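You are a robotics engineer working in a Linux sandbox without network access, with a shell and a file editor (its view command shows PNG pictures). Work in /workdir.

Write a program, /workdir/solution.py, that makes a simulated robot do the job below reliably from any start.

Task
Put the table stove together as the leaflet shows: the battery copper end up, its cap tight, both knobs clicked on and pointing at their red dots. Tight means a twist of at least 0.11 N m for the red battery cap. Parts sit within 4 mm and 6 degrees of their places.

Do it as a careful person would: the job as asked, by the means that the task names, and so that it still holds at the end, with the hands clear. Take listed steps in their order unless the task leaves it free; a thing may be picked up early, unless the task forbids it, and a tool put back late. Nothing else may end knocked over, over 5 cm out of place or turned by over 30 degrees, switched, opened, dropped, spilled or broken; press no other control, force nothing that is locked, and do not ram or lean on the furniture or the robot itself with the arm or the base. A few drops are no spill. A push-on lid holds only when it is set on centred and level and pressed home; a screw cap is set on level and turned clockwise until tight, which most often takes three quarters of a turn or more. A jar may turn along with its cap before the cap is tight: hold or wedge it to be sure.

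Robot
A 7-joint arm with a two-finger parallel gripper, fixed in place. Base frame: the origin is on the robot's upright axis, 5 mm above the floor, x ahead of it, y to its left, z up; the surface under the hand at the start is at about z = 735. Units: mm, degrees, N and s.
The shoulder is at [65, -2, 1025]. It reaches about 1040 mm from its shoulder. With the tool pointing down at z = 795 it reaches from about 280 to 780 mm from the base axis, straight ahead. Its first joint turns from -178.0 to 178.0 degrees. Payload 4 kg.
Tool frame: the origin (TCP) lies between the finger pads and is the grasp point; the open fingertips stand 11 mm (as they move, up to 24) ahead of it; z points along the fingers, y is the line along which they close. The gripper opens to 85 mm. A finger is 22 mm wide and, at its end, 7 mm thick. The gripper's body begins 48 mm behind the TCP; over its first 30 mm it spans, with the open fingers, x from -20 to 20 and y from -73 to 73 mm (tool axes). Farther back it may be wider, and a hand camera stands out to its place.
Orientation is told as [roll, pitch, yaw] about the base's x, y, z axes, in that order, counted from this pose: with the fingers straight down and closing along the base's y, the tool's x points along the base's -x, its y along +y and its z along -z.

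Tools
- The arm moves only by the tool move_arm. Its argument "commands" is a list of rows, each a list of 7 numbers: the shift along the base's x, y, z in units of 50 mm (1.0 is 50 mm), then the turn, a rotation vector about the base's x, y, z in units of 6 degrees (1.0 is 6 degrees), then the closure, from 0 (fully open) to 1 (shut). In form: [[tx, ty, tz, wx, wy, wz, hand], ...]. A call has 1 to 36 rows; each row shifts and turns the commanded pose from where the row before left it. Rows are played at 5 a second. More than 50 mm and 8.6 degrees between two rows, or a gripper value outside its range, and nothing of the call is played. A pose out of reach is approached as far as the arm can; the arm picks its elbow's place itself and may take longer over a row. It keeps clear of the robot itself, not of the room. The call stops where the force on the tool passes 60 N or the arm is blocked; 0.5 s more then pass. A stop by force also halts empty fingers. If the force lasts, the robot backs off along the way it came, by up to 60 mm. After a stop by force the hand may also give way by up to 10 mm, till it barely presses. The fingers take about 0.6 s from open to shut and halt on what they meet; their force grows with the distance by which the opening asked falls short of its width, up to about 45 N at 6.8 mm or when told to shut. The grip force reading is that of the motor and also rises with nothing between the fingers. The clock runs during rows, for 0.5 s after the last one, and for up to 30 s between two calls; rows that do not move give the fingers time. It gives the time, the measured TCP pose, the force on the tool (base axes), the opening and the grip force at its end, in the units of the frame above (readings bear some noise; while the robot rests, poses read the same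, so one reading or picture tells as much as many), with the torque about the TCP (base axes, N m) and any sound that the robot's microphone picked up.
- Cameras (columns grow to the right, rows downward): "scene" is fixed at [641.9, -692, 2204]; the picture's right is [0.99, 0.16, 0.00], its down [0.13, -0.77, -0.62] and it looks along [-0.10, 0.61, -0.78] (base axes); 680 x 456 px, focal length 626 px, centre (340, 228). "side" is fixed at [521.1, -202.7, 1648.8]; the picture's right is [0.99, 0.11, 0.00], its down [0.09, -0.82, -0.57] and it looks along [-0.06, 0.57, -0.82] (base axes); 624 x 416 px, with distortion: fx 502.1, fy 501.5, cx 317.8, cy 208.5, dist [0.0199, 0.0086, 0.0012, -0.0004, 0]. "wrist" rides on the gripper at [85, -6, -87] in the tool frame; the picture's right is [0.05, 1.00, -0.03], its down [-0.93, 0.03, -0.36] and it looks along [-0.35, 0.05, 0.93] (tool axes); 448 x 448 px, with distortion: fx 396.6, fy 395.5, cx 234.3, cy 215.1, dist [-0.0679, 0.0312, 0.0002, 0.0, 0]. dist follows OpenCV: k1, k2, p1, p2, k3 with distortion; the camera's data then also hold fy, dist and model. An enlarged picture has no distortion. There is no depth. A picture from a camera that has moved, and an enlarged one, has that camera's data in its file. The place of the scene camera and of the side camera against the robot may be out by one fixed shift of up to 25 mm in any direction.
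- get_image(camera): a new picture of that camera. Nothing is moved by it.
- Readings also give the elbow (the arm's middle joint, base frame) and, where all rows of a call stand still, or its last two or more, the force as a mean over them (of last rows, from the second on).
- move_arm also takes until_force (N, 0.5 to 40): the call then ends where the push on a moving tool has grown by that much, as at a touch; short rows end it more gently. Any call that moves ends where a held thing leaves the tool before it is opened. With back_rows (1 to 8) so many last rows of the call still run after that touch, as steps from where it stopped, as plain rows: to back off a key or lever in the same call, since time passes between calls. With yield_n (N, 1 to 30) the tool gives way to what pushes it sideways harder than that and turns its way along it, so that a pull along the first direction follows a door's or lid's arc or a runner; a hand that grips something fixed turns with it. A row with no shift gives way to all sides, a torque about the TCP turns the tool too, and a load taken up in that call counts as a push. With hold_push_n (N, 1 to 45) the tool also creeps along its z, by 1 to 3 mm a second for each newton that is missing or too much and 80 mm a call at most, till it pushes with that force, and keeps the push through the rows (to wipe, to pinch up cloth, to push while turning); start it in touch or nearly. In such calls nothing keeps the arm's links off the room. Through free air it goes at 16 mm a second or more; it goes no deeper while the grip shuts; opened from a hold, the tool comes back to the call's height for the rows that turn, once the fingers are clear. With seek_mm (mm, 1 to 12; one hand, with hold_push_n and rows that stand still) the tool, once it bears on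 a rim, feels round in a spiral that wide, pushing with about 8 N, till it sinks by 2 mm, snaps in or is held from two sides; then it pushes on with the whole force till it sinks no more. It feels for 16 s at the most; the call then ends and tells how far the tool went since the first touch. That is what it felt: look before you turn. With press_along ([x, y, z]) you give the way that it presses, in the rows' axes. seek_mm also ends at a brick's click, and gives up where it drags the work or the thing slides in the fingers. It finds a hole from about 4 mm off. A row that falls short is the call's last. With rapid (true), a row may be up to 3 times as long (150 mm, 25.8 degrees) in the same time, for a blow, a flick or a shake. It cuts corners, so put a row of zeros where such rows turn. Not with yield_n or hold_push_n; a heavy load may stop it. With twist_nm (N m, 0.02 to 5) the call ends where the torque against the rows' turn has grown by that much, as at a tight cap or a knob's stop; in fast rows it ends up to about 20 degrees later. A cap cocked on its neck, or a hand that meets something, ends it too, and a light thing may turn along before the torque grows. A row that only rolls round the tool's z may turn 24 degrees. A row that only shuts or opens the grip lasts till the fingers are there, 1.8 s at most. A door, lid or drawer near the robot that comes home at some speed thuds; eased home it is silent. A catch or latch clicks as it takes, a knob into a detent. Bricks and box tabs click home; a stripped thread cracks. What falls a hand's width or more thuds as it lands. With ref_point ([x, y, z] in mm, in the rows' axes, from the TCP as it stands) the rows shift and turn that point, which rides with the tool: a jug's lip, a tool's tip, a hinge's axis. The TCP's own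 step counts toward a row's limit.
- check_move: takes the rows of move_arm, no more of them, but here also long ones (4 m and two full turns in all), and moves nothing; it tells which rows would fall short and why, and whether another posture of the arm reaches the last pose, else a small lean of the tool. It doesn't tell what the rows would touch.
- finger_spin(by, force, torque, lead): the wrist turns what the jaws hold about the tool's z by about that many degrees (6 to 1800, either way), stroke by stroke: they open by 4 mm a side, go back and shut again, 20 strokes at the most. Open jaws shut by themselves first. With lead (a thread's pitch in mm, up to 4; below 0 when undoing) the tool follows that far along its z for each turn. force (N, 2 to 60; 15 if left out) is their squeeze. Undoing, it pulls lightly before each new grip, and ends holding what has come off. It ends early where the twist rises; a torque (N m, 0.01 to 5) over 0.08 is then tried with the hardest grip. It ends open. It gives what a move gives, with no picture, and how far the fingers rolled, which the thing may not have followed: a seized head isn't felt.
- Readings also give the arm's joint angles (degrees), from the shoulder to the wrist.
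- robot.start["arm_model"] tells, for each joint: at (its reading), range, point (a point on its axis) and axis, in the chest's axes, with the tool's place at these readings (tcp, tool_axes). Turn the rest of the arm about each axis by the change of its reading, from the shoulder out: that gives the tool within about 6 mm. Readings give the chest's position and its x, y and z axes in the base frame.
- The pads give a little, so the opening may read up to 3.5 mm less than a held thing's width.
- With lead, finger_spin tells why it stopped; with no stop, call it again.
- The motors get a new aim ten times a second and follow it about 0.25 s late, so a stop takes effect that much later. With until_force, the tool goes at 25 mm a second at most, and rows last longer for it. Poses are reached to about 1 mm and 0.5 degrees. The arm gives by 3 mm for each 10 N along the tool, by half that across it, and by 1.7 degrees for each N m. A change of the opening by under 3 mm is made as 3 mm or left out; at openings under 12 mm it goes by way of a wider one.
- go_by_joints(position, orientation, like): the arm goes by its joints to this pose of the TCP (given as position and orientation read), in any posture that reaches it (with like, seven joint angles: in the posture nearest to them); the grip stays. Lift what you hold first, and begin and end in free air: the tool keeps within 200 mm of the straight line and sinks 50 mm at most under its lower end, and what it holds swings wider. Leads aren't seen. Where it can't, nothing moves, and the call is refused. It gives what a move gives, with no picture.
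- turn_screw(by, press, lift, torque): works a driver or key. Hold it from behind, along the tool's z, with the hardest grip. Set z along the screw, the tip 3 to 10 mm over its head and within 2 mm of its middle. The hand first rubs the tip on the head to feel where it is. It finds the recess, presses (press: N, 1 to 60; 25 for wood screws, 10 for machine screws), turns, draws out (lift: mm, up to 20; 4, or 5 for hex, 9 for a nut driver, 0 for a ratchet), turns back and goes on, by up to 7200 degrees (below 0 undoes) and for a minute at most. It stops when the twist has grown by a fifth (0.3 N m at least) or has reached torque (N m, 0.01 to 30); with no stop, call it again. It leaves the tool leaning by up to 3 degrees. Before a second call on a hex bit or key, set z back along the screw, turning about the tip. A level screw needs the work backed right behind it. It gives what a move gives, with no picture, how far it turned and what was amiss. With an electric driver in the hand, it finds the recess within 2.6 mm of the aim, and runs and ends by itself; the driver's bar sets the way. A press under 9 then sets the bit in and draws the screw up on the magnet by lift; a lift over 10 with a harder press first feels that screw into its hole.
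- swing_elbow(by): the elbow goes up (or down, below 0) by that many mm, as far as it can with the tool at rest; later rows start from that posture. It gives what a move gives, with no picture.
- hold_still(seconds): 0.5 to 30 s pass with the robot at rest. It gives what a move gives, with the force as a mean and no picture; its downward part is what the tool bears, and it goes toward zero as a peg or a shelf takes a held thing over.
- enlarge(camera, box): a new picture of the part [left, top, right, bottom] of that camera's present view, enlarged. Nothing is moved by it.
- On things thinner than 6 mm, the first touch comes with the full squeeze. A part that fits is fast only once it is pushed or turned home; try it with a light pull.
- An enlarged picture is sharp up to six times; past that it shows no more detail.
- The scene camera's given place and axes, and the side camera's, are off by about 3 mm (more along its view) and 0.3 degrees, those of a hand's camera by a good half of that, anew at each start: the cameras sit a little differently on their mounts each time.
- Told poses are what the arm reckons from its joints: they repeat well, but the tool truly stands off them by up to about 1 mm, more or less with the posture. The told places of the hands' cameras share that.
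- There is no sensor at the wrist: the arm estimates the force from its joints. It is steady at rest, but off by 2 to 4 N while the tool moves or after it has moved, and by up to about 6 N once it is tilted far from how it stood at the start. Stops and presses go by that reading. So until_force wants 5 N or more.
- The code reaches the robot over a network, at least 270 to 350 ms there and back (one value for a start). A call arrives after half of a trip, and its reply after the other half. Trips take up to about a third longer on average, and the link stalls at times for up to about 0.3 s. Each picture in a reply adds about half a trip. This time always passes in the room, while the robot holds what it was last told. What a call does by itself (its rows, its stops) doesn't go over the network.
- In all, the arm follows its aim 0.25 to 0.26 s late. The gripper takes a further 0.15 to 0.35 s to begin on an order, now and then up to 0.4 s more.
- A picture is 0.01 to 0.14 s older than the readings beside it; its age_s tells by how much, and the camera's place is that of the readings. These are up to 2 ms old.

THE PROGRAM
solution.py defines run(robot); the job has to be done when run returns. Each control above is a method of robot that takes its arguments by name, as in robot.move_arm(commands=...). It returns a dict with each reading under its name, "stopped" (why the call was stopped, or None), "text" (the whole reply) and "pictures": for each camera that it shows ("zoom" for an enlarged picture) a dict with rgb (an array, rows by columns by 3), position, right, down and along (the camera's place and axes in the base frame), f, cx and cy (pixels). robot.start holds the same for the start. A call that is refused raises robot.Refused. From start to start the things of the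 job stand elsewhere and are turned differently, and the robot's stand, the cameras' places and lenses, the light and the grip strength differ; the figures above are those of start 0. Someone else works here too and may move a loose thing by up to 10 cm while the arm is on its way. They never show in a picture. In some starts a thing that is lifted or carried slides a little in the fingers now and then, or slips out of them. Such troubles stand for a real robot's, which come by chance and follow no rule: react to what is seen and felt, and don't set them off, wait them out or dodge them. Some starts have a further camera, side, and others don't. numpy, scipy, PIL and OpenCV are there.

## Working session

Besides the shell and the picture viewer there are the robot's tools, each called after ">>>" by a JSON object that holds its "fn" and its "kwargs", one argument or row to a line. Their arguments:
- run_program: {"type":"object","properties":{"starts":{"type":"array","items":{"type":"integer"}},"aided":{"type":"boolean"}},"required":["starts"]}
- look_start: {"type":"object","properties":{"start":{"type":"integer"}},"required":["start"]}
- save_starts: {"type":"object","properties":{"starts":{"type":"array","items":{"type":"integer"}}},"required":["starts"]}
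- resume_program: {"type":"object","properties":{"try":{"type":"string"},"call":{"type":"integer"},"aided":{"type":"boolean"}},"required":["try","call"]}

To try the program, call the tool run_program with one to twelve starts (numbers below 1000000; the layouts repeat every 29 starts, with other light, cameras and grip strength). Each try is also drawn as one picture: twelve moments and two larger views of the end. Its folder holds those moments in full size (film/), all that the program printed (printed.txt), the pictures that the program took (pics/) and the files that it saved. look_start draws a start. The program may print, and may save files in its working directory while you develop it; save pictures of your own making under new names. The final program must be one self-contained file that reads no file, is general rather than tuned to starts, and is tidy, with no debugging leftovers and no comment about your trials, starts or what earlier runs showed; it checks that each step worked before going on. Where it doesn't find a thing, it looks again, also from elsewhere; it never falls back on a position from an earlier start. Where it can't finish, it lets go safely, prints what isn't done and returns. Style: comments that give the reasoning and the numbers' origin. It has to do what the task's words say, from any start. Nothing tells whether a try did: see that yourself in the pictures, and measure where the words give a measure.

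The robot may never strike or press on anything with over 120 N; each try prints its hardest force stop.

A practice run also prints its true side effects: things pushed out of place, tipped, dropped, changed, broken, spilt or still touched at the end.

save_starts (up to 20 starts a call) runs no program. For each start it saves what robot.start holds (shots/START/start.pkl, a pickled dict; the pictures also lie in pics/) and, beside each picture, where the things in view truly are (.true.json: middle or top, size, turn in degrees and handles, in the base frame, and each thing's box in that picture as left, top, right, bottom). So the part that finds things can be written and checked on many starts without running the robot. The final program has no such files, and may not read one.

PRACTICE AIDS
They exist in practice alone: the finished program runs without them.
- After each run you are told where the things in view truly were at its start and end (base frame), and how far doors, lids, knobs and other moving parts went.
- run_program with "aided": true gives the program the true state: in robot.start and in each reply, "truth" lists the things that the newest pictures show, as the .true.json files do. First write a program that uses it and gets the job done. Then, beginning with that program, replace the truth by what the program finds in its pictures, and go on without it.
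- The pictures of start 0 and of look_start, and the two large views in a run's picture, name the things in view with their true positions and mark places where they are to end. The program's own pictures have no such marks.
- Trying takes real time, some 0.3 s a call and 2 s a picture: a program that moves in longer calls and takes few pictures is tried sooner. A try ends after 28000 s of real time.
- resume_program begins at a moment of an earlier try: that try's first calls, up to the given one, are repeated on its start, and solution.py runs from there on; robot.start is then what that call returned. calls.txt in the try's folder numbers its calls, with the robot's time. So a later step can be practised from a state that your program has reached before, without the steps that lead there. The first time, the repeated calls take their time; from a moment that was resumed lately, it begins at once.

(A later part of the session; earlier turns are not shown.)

```bash
cd /workdir/dev && ls && wc -l p*.py && awk 'length>120' p*.py && cat build.sh && cat p6_bench.py
```

```text
at.sh
b1.py
b2.py
build.sh
c1.py
c2.py
caps.py
capt.py
e1.py
e2.py
e3.py
e4.py
e5.py
ed.py
fake.py
g1.py
g2.py
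g3.py
g4.py
g5.py
g_core.py
g_solids.py
he.py
hooks.py
l3.py
lf.py
lib.py
lm.py
m1.py
m2.py
m4.py
m5.py
m6.py
m7.py
m8.py
mem.py
mont.py
mv.py
mv1.py
off.py
ok.py
ov.py
p1_math.py
p2_solids.py
p3_kit.py
p4_vision.py
p5_arm.py
p6_bench.py
p7_grip.py
p8_job.py
q1.py
q2.py
q3.py
q4.py
q5.py
q6.py
q7.py
q8.py
q9.py
s1.py
s2.py
s3.py
s4.py
s5.py
show.sh
t1.py
t2.py
tab.py
tr.sh
v1.py
x_base.py
   88 p1_math.py
  200 p2_solids.py
  181 p3_kit.py
  314 p4_vision.py
  165 p5_arm.py
  333 p6_bench.py
   74 p7_grip.py
  303 p8_job.py
 1658 total
#!/bin/bash
# build.sh [final | experiment file]
cd /workdir/dev
cat p[0-9]_*.py > ../solution.py
if [ "$1" != final ]; then cat hooks.py $1 >> ../solution.py; fi
python3 -m py_compile ../solution.py && wc -l ../solution.py
# ---------------------------------------------------------------- the table

PROVEN = 0.42           # fits to the real thing stand at 0.5 to 1, chance fits under 0.4
ROUGH = 20.0            # a wide view tells a part's distance to about this
LEANING = (0, 14, 28)   # a part that lies on the edge of a draining board leans by up to 35 degrees


def toppled(name):
    """The other tilts at which a part can rest. A ring is the same either way up."""
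    tilts = {"knob": (90, 127, 180), "stand": (110, 180), "bowl": (180,), "ring": (90,)}
    return tilts.get(name.split()[-1], (90, 180))


def board_through(points):
    """The steep board in which most of the points lie, or None."""
    triples = np.random.default_rng(0).choice(points, (200, 3))
    normals = unit(np.cross(triples[:, 1] - triples[:, 0], triples[:, 2] - triples[:, 0]))
    in_plane = abs((points - triples[:, :1]) @ normals[..., None])[..., 0] < 5
    points = points[max(in_plane & (norm(normals[:, :2], axis=1, keepdims=True) > 0.5), key=np.sum)]
    points = points[(norm(points[:, None] - points, axis=2) < 60).sum(1) > 10]
    if len(points) < 20:
        return None
    normal = np.linalg.svd(points - points.mean(0), full_matrices=False)[2][2]
    across = unit(np.cross(Z, normal))
    pose = shift(points.mean(0))
    pose[:3, :3] = np.column_stack([across, np.cross(normal, across), normal])
    local, border = apply(inverse(pose), points), np.array([25, 25, 0])
    return Thing(Shape("leaflet", [Box(GREY, local.min(0) - border, local.max(0) + border)], 360), pose)


class Table:
    """Knows what is where on the table, and finds out by looking."""

    def __init__(self, arm):
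        self.arm = arm
        self.level, self.scale, self.kit = 740.0, 1.0, catalogue(1.0)   # nominal until the stove is measured
        self.stove, self.doubted = None, True
        self.loose, self.fitted = [], []
        self.tried = None       # the seat to which a part was last brought
        self.misses = 0         # how many attempts at the present step have gone by
        self.ledge = None       # the board beside the part that was last looked at
        self.bumps = []         # where the fingers met something unseen
        self.refuted = []       # sightings that a close look didn't bear out
        self.leaflet = None
        self.workplace = None   # the lines that bound the robot, the stove and the parts as first seen
        self.held = None        # the part in the hand, in the tool's frame
        # The scene camera is trained on the work, which tells on which side of the robot it is.
        scene = camera_pose(arm.robot.start["pictures"]["scene"])
        aim = origin(scene) + axis_of(scene) * (self.level - origin(scene)[2]) / axis_of(scene)[2]
        self.bearing = heading(aim - arm.shoulder)
        self.sweeps = 0

    def at(self, seat):
        """The thing as it is when in that seat."""
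        return Thing(self.kit[seat.name], self.stove @ shift(self.scale * np.array([seat.x, seat.y, seat.z])))

    def convinced(self, quality):
        """Whether a fit is good enough. Poor light spoils every fit, so each new attempt asks for a little less."""
        return quality > PROVEN - 0.012 * self.misses

    def things(self):
        return [*map(self.at, BARE_STOVE + self.fitted), *self.loose, *self.bumps]

    def in_front(self, view, thing):
        """The other things that hide some of this one."""
        return [other for other in self.things()
                if not (other.shape is thing.shape and norm(other.middle - thing.middle) < thing.shape.radius + 8)
                and other not in self.bumps and other.hides(view.eye, thing.outline[::5] + 0.5 * Z).any()]

    def outside(self, points):
        """How far the points reach out of the workplace, towards walls that the cameras can't make out."""
        if self.workplace is None:
            return 0.0
        return (points[:, :2] @ self.workplace[:, :2].T + self.workplace[:, 2]).max()

    def awkwardness(self, pose):
        """0 for a hand that points straight down with ease, no more than its own half width out of the workplace."""
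        overhang = max(self.outside(apply(pose, hand_corners(0))) - 60, 0)
        return self.arm.strain(pose) + (angle_between(axis_of(pose), -Z) / 30) ** 2 + (overhang / 15) ** 2

    def crowding(self, pose, gap, but=None):
        """0 where the hand has a centimetre of room, rising to infinite where it would touch."""
        others = [thing for thing in (*self.things(), self.leaflet) if thing and thing is not but]
        room = min(hand_room(pose, gap, thing) for thing in others)
        return np.inf if room < 1 else 3 * ramp(room, 10, 1) ** 2

    def travel(self, goal):
        """Up, across and down to the goal: just over whatever stands near the way, so that nothing can fall far."""
        arm = self.arm
        outline = hand_corners(round(min(arm.opening, arm.gap)))
        if self.held:
            outline = np.vstack([outline, self.held.outline])
        way = [arm.pose, *arm.way(arm.pose, goal, ROW_MM - 5)]
        track = np.array([origin(pose) for pose in way])
        # A pot stand, the tallest part, reaches 70 mm over the table on a board and 120 on the stove.
        tops = [self.level + 120] if self.doubted else [self.level + 70] + [
            thing.outline[:, 2].max() for thing in self.things()
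            if norm((track - thing.middle)[:, :2], axis=1).min() < thing.shape.extent + 220]

        def cleared(pose):
            pose = arm.drawn_in(shift(Z * max(0, max(tops) + 15 - apply(pose, outline)[:, 2].min())) @ pose)
            while self.leaflet and hand_room(pose, arm.opening, self.leaflet) < 10:
                pose = shift(10 * unit((arm.shoulder - origin(pose)) * [1, 1, 0])) @ pose
            return pose

        arm.go(*map(cleared, way), goal)
        # Left alone the elbow drifts sideways, which Arm.posture doesn't reckon with.
        if abs(arm.joints[2]) > 30:
            arm.call("swing_elbow", by=300)

    def vantages(self, points, distance):
        """Tool poses of one attitude that look at each of the points from above."""
        arm = self.arm
        roll = wrap(137 * self.misses) if self.misses else arm.joints[6]    # glare and shadows differ by the side
        sideways = unit(np.cross(np.mean(points, axis=0) - arm.shoulder, Z))
        choices = [[arm.aimed(point, distance, turn(lean * sideways) @ turn(yaw * Z) @ DOWN) for point in points]
                   for lean in (0, 15, 30, 45) for yaw in range(0, 360, 15)]
        return min(choices, key=lambda poses: max(map(self.awkwardness, poses))
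                   + abs(arm.posture(poses[0]).roll - roll) / 400
                   + 50 * any(self.leaflet and hand_room(pose, FULL_GAP, self.leaflet) < 10 for pose in poses))

    def spot(self, bearing, reach, height):
        return np.r_[self.arm.shoulder[:2], self.level + height] + reach * turn(bearing * Z)[:3, 0]

    def unwind(self):
        """Brings back a flipped wrist or a stray elbow. That swings the hand about, so it is done high up."""
        arm, place = self.arm, self.spot(self.bearing, 470, 340)
        if arm.joints[5] < 0 or abs(arm.joints[4]) > 120 or arm.joints[2] > 55:
            arm.move(arm.drawn_in(shift(80 * Z) @ arm.pose))
            arm.move(shift(place - origin(arm.pose)) @ arm.pose)
            arm.call("go_by_joints", position=place.tolist(), orientation=[0, 0, wrap(self.bearing + 180)],
                     like=[self.bearing, 20, 0, 80, 0, 80, 0])
            arm.aim = arm.pose

    def overlook(self, eye_side, side, reach, zoom):
        """A wide view of the table at that reach, from high over it. The sides are angles from the bearing."""
        arm = self.arm
        aim, upright = self.spot(self.bearing + side, reach, 0), turn((self.bearing + side + 90) * Z) @ DOWN
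        # Raised so high, the forearm is level with the head of the mast, so it stays well to the right of it.
        eyes = [self.spot(min(self.bearing, MAST - 88) + eye_side, out, min(2 * arm.f * SEARCH_GRAIN, 620))
                for out in (550, 510, 590)]
        arm.opening = FULL_GAP      # that puts the fingers in the picture's corners
        self.travel(min((shift(eye) @ swing(-Z, aim - eye) @ upright @ inverse(arm.mount) for eye in eyes),
                        key=arm.strain))
        return arm.panorama(zoom)

    def sweep(self):
        """Overlapping views of the arc that the arm can reach. The hand keeps to the middle, away from any wall."""
        sides = np.linspace(-42, 42, 4 + self.sweeps % 2)
        self.sweeps += 1
        if wrap(heading(origin(self.arm.pose) - self.arm.shoulder) - self.bearing) > 0:
            sides = sides[::-1]
        return [self.overlook(0.7 * side, side, 590, zoom=3) for side in sides]

    def find_leaflet(self):
        """The leaflet leans close behind the stove. Its print, seen from two places, shows what to keep off."""
        self.bearing = heading(origin(self.stove) - self.arm.shoulder)
        points = printed_points(*(self.overlook(side, 0, 860, zoom=2) for side in (-7, 7)))
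        points = points[points[:, 2] > self.level + 25]
        self.leaflet = board_through(points) if len(points) else None

    def survey(self):
        self.doubted = True
        views = self.sweep()
        self.find_stove(views)
        if not self.leaflet:
            self.find_leaflet()
        self.measure_stove()
        self.list_parts(views)
        if self.workplace is None:
            sure = [self.at(BARE_STOVE[0]), *(thing for thing in self.loose if standing(thing) > PROVEN)]
            self.workplace = ConvexHull(np.vstack([self.arm.shoulder, *(t.outline for t in sure)])[:, :2]).equations
        self.doubted = False

    def landmarks(self):
        """What shows where the stove is: for each burner and the well, the seats whose part may be uppermost."""
        piles = [*([boss, *stack] for boss, _, *stack, _ in BURNERS), [WELL, CAP]]
        piles = [pile[sum(seat in self.fitted for seat in pile):] for pile in piles]
        return [pile[:1 + (self.tried in pile[1:])] for pile in piles]

    def stove_through(self, sightings, top):
        """From sightings (seat, view, thing) and the height of its top: the stove's pose, scale and misfit."""
        plan = np.array([complex(seat.x, seat.y) for seat, _, _ in sightings])
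        found = [view.on_level(view.project(thing.middle), top + seat.z * self.scale + thing.shape.middle[2])
                 if seat is not CAP else thing.middle for seat, view, thing in sightings]
        found = np.array([complex(x, y) for x, y, _ in found])
        factor, middle = np.polyfit(plan, found, 1)
        pose = shift([middle.real, middle.imag, top]) @ turn(np.angle(factor, deg=True) * Z)
        return pose, abs(factor), abs(factor * plan + middle - found).max()

    def find_stove(self, views):
        """Takes the pair of burners that lie the right distance apart and have the well beside them."""
        *burners, wells = self.landmarks()
        top = self.level + BODY_HEIGHT * self.scale
        sightings = [[(seat, view, thing) for seat in seats for view in views
                      for thing in search(view, self.kit[seat.name], top + seat.z, [0])
                      if standing(thing) > 0.25 and abs(thing.foot - top - seat.z) < 45] for seats in burners]
        best = 0.35 ** 4
        for *pair, well in itertools.product(*sightings, wells):
            stove, scale, _ = self.stove_through(pair, top)
            if abs(scale - 1) < 0.1:
                third = Thing(self.kit[well.name], stove @ shift(scale * np.array([well.x, well.y, well.z])))
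                proof = max(standing(refind(view, third, 3, 1)) for view in views) ** 2
                proof *= np.prod([standing(thing) for _, _, thing in pair])
                if proof > best:
                    best, self.stove = proof, stove
        if self.stove is None:
            raise Trouble("the stove wasn't found")

    def measure_stove(self):
        """Close looks at the landmarks. The arm's own travel between them gives the stove's size."""
        landmarks, sightings, known = self.landmarks(), [], self.workplace is not None
        for seats, pose in zip(landmarks, self.vantages([self.at(seats[0]).middle for seats in landmarks], 200)):
            self.travel(pose)
            view = self.arm.look(self.at(seats[-1]).outline, 25)
            found = [(seat, view, mark) for seat in seats
                     for mark in search(view, self.kit[seat.name], self.at(seat).foot, [0], places=2)
                     if standing(mark) > 0.3]
            sightings += sorted(found, key=lambda sighting: standing(sighting[2]))[-1:]
        # Once the size is known two are enough, and a fallen part may cover the third.
        if len(sightings) < (2 if known else 3):
            raise Trouble("the stove isn't where it seemed to be")
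        for _ in range(3):
            sightings = [(seat, view, fit(view, Thing(self.kit[seat.name], shift(mark.middle - mark.shape.middle)),
                                          (5, 5, 10), 0.2)) for seat, view, mark in sightings]
            top = np.mean([mark.foot - seat.z * self.scale for seat, _, mark in sightings[:2]])
            if known:     # size and height are known best from the bare stove
                top = self.level + BODY_HEIGHT * self.scale
            stove, scale, misfit = self.stove_through(sightings, top)
            if misfit > 3 or abs(scale - self.scale) > (0.03 if known else 0.1):
                raise Trouble("the stove doesn't measure up")
            if not known:
                self.scale, self.kit = scale, catalogue(scale)
        self.stove, self.level = stove, top - BODY_HEIGHT * self.scale

    def may_lie(self, view, slack, thing):
        """Whether a loose part can be there: on the table, a board or the stove, inside nothing and behind nothing."""
        stove = [self.at(seat) for seat in BARE_STOVE + self.fitted]
        taken = any(other.shape is thing.shape and norm(thing.middle - other.middle) < 20 for other in stove)
        if taken or self.outside(thing.middle[None]) > 130:
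            return False
        outline, height = thing.outline[::3], thing.foot - self.level
        apart = min(other.distance(outline).min() for other in stove)
        hidden = np.any([other.hides(view.eye, outline + slack * Z) for other in (*stove, self.leaflet) if other], 0)
        return min(apart, height) > -slack and min(apart, height - 2 * MAT_HEIGHT) < slack and hidden.mean() < 0.7

    def list_parts(self, views):
        """Shares out the sightings, the best first, so that no two parts claim one place."""
        def promise(thing):
            return standing(thing) - 0.1 * (tilt_of(thing.pose) > 45) - 0.2 * sum(
                old.shape.name == thing.shape.name and norm(old.middle - thing.middle) < 25 for old in self.refuted)

        wanted = [seat.name for seat in STEPS if seat not in self.fitted]
        # The wide views are searched at the table's height only, so what lies on the stove stays listed for a while.
        self.loose = [thing for thing in self.loose if thing.foot > self.level + 30 and self.misses < 3]
        for name in {thing.shape.name for thing in self.loose} & set(wanted):
            wanted.remove(name)
        for fallen in (False, True):
            sightings = [thing for name in sorted(set(wanted)) for view in views for thing in search(
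                view, self.kit[name], self.level + MAT_HEIGHT / 2, (*LEANING, *toppled(name)) if fallen else [0],
                lambda thing: thing.foot < self.level + 30 and self.may_lie(view, ROUGH, thing))]
            for thing in sorted(sightings, key=promise, reverse=True):
                apart = all(norm((thing.middle - other.middle)[:2]) > 0.7 * (thing.shape.radius + other.shape.radius)
                            for other in self.loose)
                if thing.shape.name in wanted and apart and standing(thing) > (0.25 if fallen else PROVEN):
                    wanted.remove(thing.shape.name)
                    self.loose.append(thing)

    def settled(self, view, thing):
        """A part that is nearly level at the height of the table or of a board is exactly so."""
        if tilt_of(thing.pose) > np.clip(np.degrees(2 / thing.shape.radius), 2, 8):
            return thing
        thing = thing.moved(swing(axis_of(thing.pose), Z, thing.middle))
        rise = min(self.level - thing.foot, self.level + MAT_HEIGHT * self.scale - thing.foot, key=abs)
        sight = thing.middle - view.eye
        return thing.moved(shift(sight * rise / sight[2])) if abs(rise) < 5 else thing

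    def look_round(self, place):
        """A wide view that takes in some 13 cm round the place."""
        self.travel(self.vantages([place], 270)[0])
        self.arm.set_opening(FULL_GAP)
        return self.arm.look(place[None], 200)

    def measure_part(self, rough):
        """The part as an enlarged picture shows it, whichever way up; None if it is no such part."""
        near = self.arm.look(rough.outline, 12)
        allowed = functools.partial(self.may_lie, near, 8)
        found = [fit(near, rough, (3, 3, 6), 6)]
        for tilts in (LEANING, toppled(rough.shape.name)):
            found += search(near, rough.shape, max(rough.foot, self.level), tilts, allowed, places=1)
        best = max(filter(allowed, found), key=explained, default=None)
        return self.settled(near, best) if best and self.convinced(standing(best)) else None

    def inspect(self, name, place):
        """The loose part of that name at or near the place; or None."""
        top, roughs = origin(self.stove)[2], []
        place = np.r_[place[:2], min(place[2], top)]
        wide = self.look_round(place)
        levels = (self.level + MAT_HEIGHT / 2, top + 5, top + 30)
        for level, tilts in itertools.product(levels, (LEANING, toppled(name))):
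            found = search(wide, self.kit[name], level, tilts, functools.partial(self.may_lie, wide, ROUGH), places=3)
            roughs += [rough for rough in found if standing(rough) > PROVEN / 2]
            if any(standing(rough) > PROVEN and norm(rough.middle - place) < 25 for rough in roughs):
                break
        for rough in sorted(roughs, key=lambda rough: norm(rough.middle - place) / 500 - standing(rough))[:4]:
            if norm((rough.middle - place)[:2]) > 60:   # near the picture's edge, or a finger
                place, wide = rough.middle, self.look_round(rough.middle)
            if part := self.measure_part(rough):
                height = MAT_HEIGHT * self.scale
                self.ledge = part.foot < self.level + height / 2 and ledge_beside(wide, part, height, self.things())
                return part
        return None

    def leads(self, name, place):
        """Where parts of that name were last seen, the nearest to the place first."""
        return sorted((thing for thing in self.loose if thing.shape.name == name),
                      key=lambda thing: norm(thing.middle - place))

    def locate(self, seat):
        """A loose part for the seat: from where one was last seen, else from the stove, where it may have fallen."""
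        for lead in (*self.leads(seat.name, self.at(seat).middle), *(self.at(stack[0]) for stack in BURNERS)):
            if part := self.inspect(seat.name, lead.middle):
                stale = self.leads(seat.name, part.middle)[:1]
                self.loose = [part, *(thing for thing in self.loose
                                      if thing not in stale and norm(thing.middle - part.middle) > 12)]
                return part
            if lead in self.loose:
                self.loose.remove(lead)
                self.refuted.append(lead)
        self.doubted = True
        raise Trouble(f"the {seat.name} wasn't found")
```

```bash
cd /workdir/dev && cat p7_grip.py p8_job.py
```

```text
# ---------------------------------------------------------------- choosing a grip

SIDE_ROOM = 6.0     # between each pad and the part on the way in: twice the error of a close look
TIP_ROOM = 2.2      # under the fingertips


@dataclass(eq=False)
class Grip:
    tool: np.ndarray    # in the part's frame
    width: float
    cost: float = 0.0

    @property
    def opening(self):
        return min(self.width + 2 * SIDE_ROOM, FULL_GAP)

    def too_low(self, pose, floor):
        """By how much the hand lacks room over the floor when the part has that pose."""
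        # Shutting brings the fingertips forward, and the pads give by up to 3 mm.
        corners = np.vstack([hand_corners(round(gap)) for gap in (self.width - 3, self.opening)])
        room = np.where(corners[:, 2] > -45, TIP_ROOM, MAT_HEIGHT + 6)
        return (floor + room - apply(pose @ self.tool, corners)[:, 2]).max()


def grips(table, part):
    """Every way in which the arm can take the part as it lies. The hand may lean in the plane of its pads."""
    for hold in holds(part.shape, table.scale):
        for yaw, lean in itertools.product(range(0, 360, hold.period), range(-180, 180, 6)):
            tool = turn(yaw * Z) @ hold.tool @ turn(lean * Y)
            up = (part.pose @ tool)[2, :3]
            if up[2] > -0.45:
                continue
            # A leaning pad takes the part nearer to its lower corner.
            offset = [np.clip(14 * up[0], -5, 5), 0, hold.bite - fingertip(hold.width - 3)]
            grip = Grip(tool @ shift(offset), hold.width)
            back = max(0, grip.too_low(part.pose, part.foot) / -up[2])
            if tool[2, 2] < -0.7:   # nor may the tips pass the part's underside, where its seat will be
                back = max(back, grip.too_low(np.eye(4), 0) / -tool[2, 2])
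            grip.tool = grip.tool @ shift(-back * Z)
            grip.cost = hold.cost + table.awkwardness(part.pose @ grip.tool) / 2 + abs(lean) / 60 + back / 5
            if back < hold.bite + 1 and grip.cost < np.inf:
                yield grip


def best_transfer(table, part, goals):
    """The least cost, with its grip and goal, that leaves the hand room at both ends; infinite if none does.

    goals(grip) yields the poses in which the part may end, each with a cost."""
    arm, options = table.arm, []
    for grip in grips(table, part):
        roll = arm.posture(part.pose @ grip.tool).roll
        for goal, cost in goals(grip):
            rolling = abs(roll - arm.joints[6]) + abs(arm.posture(goal @ grip.tool).roll - roll)
            options.append((grip.cost + cost + table.awkwardness(goal @ grip.tool) + rolling / 600, grip, goal))

    @functools.cache
    def at_start(grip):
        # What looks like a board's edge may be a shadow's, so it doesn't rule a grip out.
        pose = part.pose @ grip.tool
        room = hand_room(pose, grip.opening, table.ledge) if table.ledge else np.inf
        return table.crowding(pose, grip.opening, part) + 5 * ramp(room, 4, -3)

    best, least = (None, None), np.inf
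    for cost, grip, goal in sorted(options, key=lambda option: option[0]):
        if cost >= least:
            break
        if cost + at_start(grip) < least:
            # Raised, so that the seat right under the fingertips doesn't count as crowding.
            cost += at_start(grip) + table.crowding(shift(8 * Z) @ goal @ grip.tool, grip.opening, part)
            if cost < least:
                best, least = (grip, goal), cost
    return least, *best


# ---------------------------------------------------------------- the job

STANDOFF = 45.0     # a last look is taken from here, with the fingers still above every low part
ATTEMPTS = 10       # for one step; turning a part over takes up to two of them
DETOUR = 7.0        # the cost of setting a part down and taking it anew; a plain transfer costs 0 to 3
STROKE = 90         # degrees; longer strokes would force the cap sideways by the camera's error
TWIST = 0.4         # N m: the 0.11 asked for, and 0.26 by which the reading can swing with no load


class Fitter:
    """Carries out the leaflet's steps."""

    def __init__(self, robot):
        self.arm = Arm(robot)
        self.table = Table(self.arm)
        self.grip = None
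        self.clicked = []   # the seats at which a knob was heard to take
        self.vacated = []   # parts as they lay before they were taken: places known to bear a part

    def in_seat(self, seat, grip):
        """The poses that fill the seat, if this grip comes at it steeply enough."""
        place = self.table.at(seat)
        if angle_between(axis_of(grip.tool), -Z) < 43:
            for yaw in range(0, 360, place.shape.period or 30):
                yield place.pose @ turn(yaw * Z), 0

    def set_down(self, shape, spot, grip):
        """Poses on the spot, as upright as the hand can manage. Within its tipping angle a part falls onto its base."""
        closing, tipping = grip.tool[:3, 1], 0.8 * heading((shape.middle[2], shape.radius))
        for tilt in (-90, *np.linspace(-tipping, tipping, 9), 90):
            pose = turn(tilt * closing) @ shift(-shape.middle)
            pose = shift(-Thing(shape, pose).foot * Z) @ pose
            # A hand that leans far can't go all the way down, and a squat part may drop that little.
            drop = max(grip.too_low(pose, 0), 0)
            if (pose @ grip.tool)[2, 2] < -0.3 and drop < tipping / 3:
                for yaw in range(0, 360, 30):
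                    yield shift(spot + drop * Z) @ turn(yaw * Z) @ pose, drop / 4 + (
                        10 if abs(tilt) == 90 else 3 * (tilt / tipping) ** 2)

    def free_spot(self, part):
        """Of the places where a part has lain: a level and roomy one, in easy reach."""
        others = [thing for thing in self.table.things() if thing is not part]

        def merit(former):
            room = min(thing.distance(former.middle[None], 150)[0] for thing in others)
            reach = norm((former.middle - self.arm.shoulder)[:2])
            return (min(room - part.shape.radius, 40) + former.shape.radius - 5 * tilt_of(former.pose)
                    - abs(reach - 560) / 10 - 1000 * (former.foot > self.table.level + 25))

        former = max([*self.vacated, part], key=merit)
        return np.array([*former.middle[:2], former.foot])

    def plan(self, part, seat):
        """A grip, a goal, and whether that is the seat. A toppled part is first stood up elsewhere."""
        cost, grip, goal = best_transfer(self.table, part, functools.partial(self.in_seat, seat))
        if cost > DETOUR:
            aside = best_transfer(self.table, part, functools.partial(self.set_down, part.shape, self.free_spot(part)))
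            if aside[0] + DETOUR < cost:
                return *aside[1:], False
        if not grip:
            self.table.bumps.clear()
            raise Trouble(f"the hand can't get at the {seat.name}")
        return grip, goal, True

    def lift(self, height):
        """Whether what is held comes up freely. A knob or a cap that has taken hold is not torn off."""
        arm = self.arm
        return not arm.move(arm.drawn_in(shift(height * Z) @ arm.pose), pause=0, until_force=2 * TOUCH)["stopped"]

    def pick(self, part, grip):
        arm, table, name = self.arm, self.table, part.shape.name
        self.grip, arm.opening = grip, grip.opening
        table.travel(part.pose @ grip.tool @ shift(-STANDOFF * Z))
        view = arm.look(part.outline, 8)
        seen = table.settled(view, refind(view, part, 3, 4, table.in_front(view, part)))
        if seen.seen < 0.25:
            seen = part
        elif seen.quality < 0.6 * part.quality:
            raise Trouble(f"the {name} is no longer where it was")
        pose = seen.pose @ grip.tool
        arm.move(pose @ shift((10 - STANDOFF) * Z), pose, until_force=TOUCH)
        if norm(origin(arm.pose) - origin(pose)) > 2.5:
            table.bumps.append(Thing(footprint_shape(round(arm.gap)), arm.pose))
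            raise Trouble(f"the fingers didn't get down to the {name}")
        arm.set_opening(0)
        if not max(grip.width - 4, 1.5) < arm.gap < grip.width + 3:
            raise Trouble(f"the fingers missed the {name}")
        if not self.lift(20):
            raise Trouble(f"the {name} didn't come up")
        table.loose.remove(part)
        table.bumps.clear()
        table.held = seen.moved(inverse(pose))
        self.vacated.append(seen)

    def see_held(self, view, doubt):
        """Measures the held part. It can only slide and turn in the pads' plane, unless it is at their tips."""
        tool, held = self.arm.pose, self.table.held
        part = fit(view, held.moved(tool), (doubt, 1.5, doubt), (0.1, 2 * doubt, 0.1), frame=tool)
        if part.quality < 0.55:
            slips = [shift([x, 0, z]) @ turn([sag, lean, 0], fingertip(self.arm.gap) * Z) for x in (-6, 0, 6)
                     for z, sag in ((0, 0), (6, 0), (6, -10), (6, 10)) for lean in (-15, 0, 15)]
            slipped = [fit(view, held.moved(tool @ slip), (3, 1.5, 3), (3, 6, 1), frame=tool) for slip in slips]
            part = max([part, *slipped], key=lambda thing: thing.quality + 0.1 * (thing is part))
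        if not self.table.convinced(part.quality) or self.arm.gap < 1.5:
            raise Trouble(f"the {held.shape.name} has slipped in the fingers")
        self.table.held = part.moved(inverse(tool))
        return part

    def line_up(self, seat, goal):
        """Brings the held part over its seat. Seen in one picture with its mate, the camera's errors cancel."""
        arm, table = self.arm, self.table
        proof = 0
        table.travel(shift(seat.entry * Z) @ goal @ inverse(table.held.pose) @ shift(-STANDOFF * Z))
        # Two looks, as a bowl hides its mate from high up and a knob from close by.
        for doubt, height in ((2.5, 14), (1.0, 6)):
            mate = table.at(seat.mate)
            view = arm.look(np.vstack([table.held.moved(arm.pose).outline, mate.outline]), 8)
            blockers = [self.see_held(view, doubt), *table.in_front(view, mate)]
            finder, mm = (fit, doubt) if proof else (refind, 2.5)
            seen = finder(view, mate, (mm, mm, 0.4), 0.1, blockers)
            if table.convinced(seen.quality) and seen.seen > 0.3 * proof + 0.1:
                correction, proof = shift((seen.middle - mate.middle) * [1, 1, 0]), seen.seen
                table.stove, goal = correction @ table.stove, correction @ goal
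            arm.go(shift((seat.entry + height) * Z) @ goal @ inverse(table.held.pose), until_force=2 * TOUCH)
        if not proof:
            table.doubted = True
            raise Trouble(f"the {seat.mate.name} isn't where it was")
        return goal

    def lower_in(self, seat, goal):
        """Lowers the held part until it bears. If it stops on a rim it is lined up anew, then felt in."""
        arm = self.arm
        for feel in (False, True, True):
            goal = self.line_up(seat, goal)
            pose = goal @ inverse(self.table.held.pose)
            down_to = origin(pose)[2] + seat.proud + 2.5     # half of the shallowest seat's depth
            arm.heard, self.table.tried = "", seat
            arm.move(shift((seat.entry + 3) * Z) @ pose, shift(-4 * Z) @ pose, step=2, until_force=TOUCH)
            if arm.gap < 1.5:
                raise Trouble(f"the {seat.name} has slipped out of the fingers")
            if feel and origin(arm.pose)[2] > down_to:
                arm.move(pause=3, hold_push_n=8, seek_mm=4, press_along=[0, 0, -1])
            if origin(arm.pose)[2] < down_to:
                return
            if not self.lift(seat.entry + 10):
                break
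        raise Trouble(f"the {seat.name} doesn't go in")

    def click_on(self, seat):
        """Presses the knob ever harder until it is heard to take."""
        arm, forces = self.arm, [20, 32, 45, 58]
        while "snap" not in arm.heard and "click" not in arm.heard:
            if not forces:
                raise Trouble("the knob didn't click")
            force = forces.pop(0)
            arm.move(pause=7, hold_push_n=min(force, 45), press_along=[0, 0, -1])
            if force > 45:  # past the limit of a held push, the arm's own spring adds 10 N for each 3 mm
                arm.move(shift(0.3 * (45 - force) * Z) @ arm.aim, step=1, pause=4)
        self.clicked.append(seat)

    def let_go(self):
        """Opens, draws back, and notes where the part was left."""
        arm, table = self.arm, self.table
        if table.held:
            table.loose.append(table.held.moved(arm.pose))
        arm.set_opening(max(self.grip.opening, arm.gap + 4))
        table.held = self.grip = None
        arm.go(arm.drawn_in(arm.pose @ shift(-STANDOFF * Z)))

    def see_seated(self, seat):
        """The part as seen in its seat, or None. The limits keep a millimetre and a degree inside the task's."""
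        play = seat.proud / 2   # a cap may be anywhere on its thread
        place = self.table.at(seat).moved(shift(play * Z * (seat is CAP)))
        view = self.arm.look(place.outline, 8)
        # Of the battery only the end shows: too little to tell its lean, which the well limits anyway.
        part = fit(view, place, 3, 0.5 if seat is BATTERY else 3, self.table.in_front(view, place))
        off = part.middle - place.middle
        askew = norm(turn_vector(part.pose @ inverse(place.pose))) if place.shape.period else tilt_of(part.pose)
        good = part.quality > PROVEN and part.coloured > 0.3 and norm(off[:2]) < 3 and abs(off[2]) < 3 + play
        return part if good and askew < 5 and (seat in self.clicked or seat not in KNOBS) else None

    def screw_tight(self, cap):
        """Turns the cap in strokes, each up to a firm twist, until it is seen to sink no further."""
        arm, table, heights = self.arm, self.table, []

        def stroke_end(grip):
            if arm.posture(cap.pose @ grip.tool).roll > STROKE - 160:
                yield cap.pose @ turn(-STROKE * Z), 0

        cap = Thing(cap.shape, shift(origin(cap.pose)))
        self.grip = best_transfer(table, cap, stroke_end)[1]
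        if not self.grip:
            raise Trouble("the hand can't turn the battery cap")
        table.travel(cap.pose @ self.grip.tool @ shift(-STANDOFF * Z))
        arm.go(cap.pose @ self.grip.tool, until_force=2 * TOUCH)
        while True:
            seen = fit(arm.look(cap.outline, 6), cap, 1.5, 0.1)
            if seen.quality < PROVEN:
                table.doubted = True
                raise Trouble("the battery cap has moved aside")
            cap = Thing(cap.shape, shift(origin(seen.pose)))
            heights.append(cap.foot)
            arc = [cap.pose @ turn(-angle * Z) @ self.grip.tool for angle in np.linspace(0, STROKE, 13)]
            arm.set_opening(0)
            # The thread's pitch is 2 mm, so three free strokes sink the cap by 1.5 mm.
            if len(heights) > 3 and heights[-4] - cap.foot < 0.5:
                break
            arm.move(*(shift(-Z) @ pose for pose in arc[1:]), pause=0, twist_nm=TWIST)
            arm.set_opening(self.grip.opening)
            reached = np.argmin([norm(turn_vector(pose @ inverse(arm.pose))) for pose in arc])
            arm.go(*arc[reached::-1])
        if cap.foot > table.at(CAP).foot + 2:
            table.held = cap.moved(inverse(arm.pose))   # to be taken off and set on anew, if it will come
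            raise Trouble("the battery cap doesn't go down its thread")
        # A stop makes the hand spring back and ease the cap, so the last turn runs on till the pads slip.
        arm.move(*arc[1:4])
        self.let_go()

    def set_aside(self, goal):
        """Sets the held part down on the table or a board."""
        pose = goal @ inverse(self.table.held.pose)
        self.table.travel(self.arm.drawn_in(shift(25 * Z) @ pose))
        self.arm.move(shift(-2 * Z) @ pose, step=2.5, until_force=TOUCH)
        self.let_go()

    def carry_in(self, seat):
        """Takes a part to the seat. False if it was only stood up for the next attempt."""
        part = self.table.locate(seat)
        grip, goal, direct = self.plan(part, seat)
        self.pick(part, grip)
        if not direct:
            self.set_aside(goal)
            return False
        self.lower_in(seat, goal)
        if seat in KNOBS:
            self.click_on(seat)
        self.let_go()
        return True

    def attempt(self, seat):
        """One go at a step; True if the step is then done."""
        table, part = self.table, None
        if table.tried is seat:
            table.travel(table.vantages([table.at(seat).middle], 220)[0])
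            part = self.see_seated(seat)
        if not part:
            if not self.carry_in(seat):
                return False
            if not (part := self.see_seated(seat)):
                raise Trouble(f"the {seat.name} doesn't sit in its place")
        if seat is CAP:
            self.screw_tight(part)
        table.loose = [thing for thing in table.loose if thing.shape.name != seat.name
                       or norm((thing.middle - part.middle)[:2]) > 30]
        table.fitted.append(seat)
        return True

    def recover(self):
        """Gets the hand empty and clear after a mishap; a part that is still held is set down."""
        arm, table = self.arm, self.table
        if table.held and arm.set_opening(0)["finger_gap"] > 1.5 and self.lift(STANDOFF):
            part, grip = table.held.moved(arm.pose), Grip(inverse(table.held.pose), self.grip.width)
            goals = [(cost + table.awkwardness(goal @ grip.tool) + table.crowding(goal @ grip.tool, grip.opening), goal)
                     for goal, cost in self.set_down(part.shape, self.free_spot(part), grip)]
            self.set_aside(min([(99, self.vacated[-1].pose), *goals], key=lambda option: option[0])[1])
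        elif self.grip:
            self.let_go()
        table.unwind()

    def do(self, seat):
        """Whether the step could be done. Each attempt begins with an empty hand and a new look."""
        for count in range(ATTEMPTS):
            self.table.misses = count
            try:
                self.recover()
                if self.table.doubted or count % 4 == 3:
                    self.table.survey()
                if self.attempt(seat):
                    return True
            except Trouble as trouble:
                print(f"{seat.name}: {trouble}")
        with contextlib.suppress(Trouble):
            self.recover()
        return False

    def confirm(self, seat):
        """Looks again at a part that later work may have shifted, and sets it right if so."""
        self.table.fitted.remove(seat)
        self.table.loose.append(self.table.at(seat))
        self.table.tried = seat
        return self.do(seat)


def run(robot):
    fitter = Fitter(robot)
    fitter.arm.calibrate()
    # The pot stands alone lie open and loose, right beside the knobs and the cap.
    if all(map(fitter.do, STEPS)) and all(fitter.confirm(stack[-1]) for stack in BURNERS):
        print("The stove is put together.")
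    else:
        print("Not done:", ", ".join(seat.name for seat in STEPS if seat not in fitter.table.fitted))
    with contextlib.suppress(Trouble):
        fitter.arm.go(fitter.arm.drawn_in(shift(80 * Z) @ fitter.arm.pose))
```

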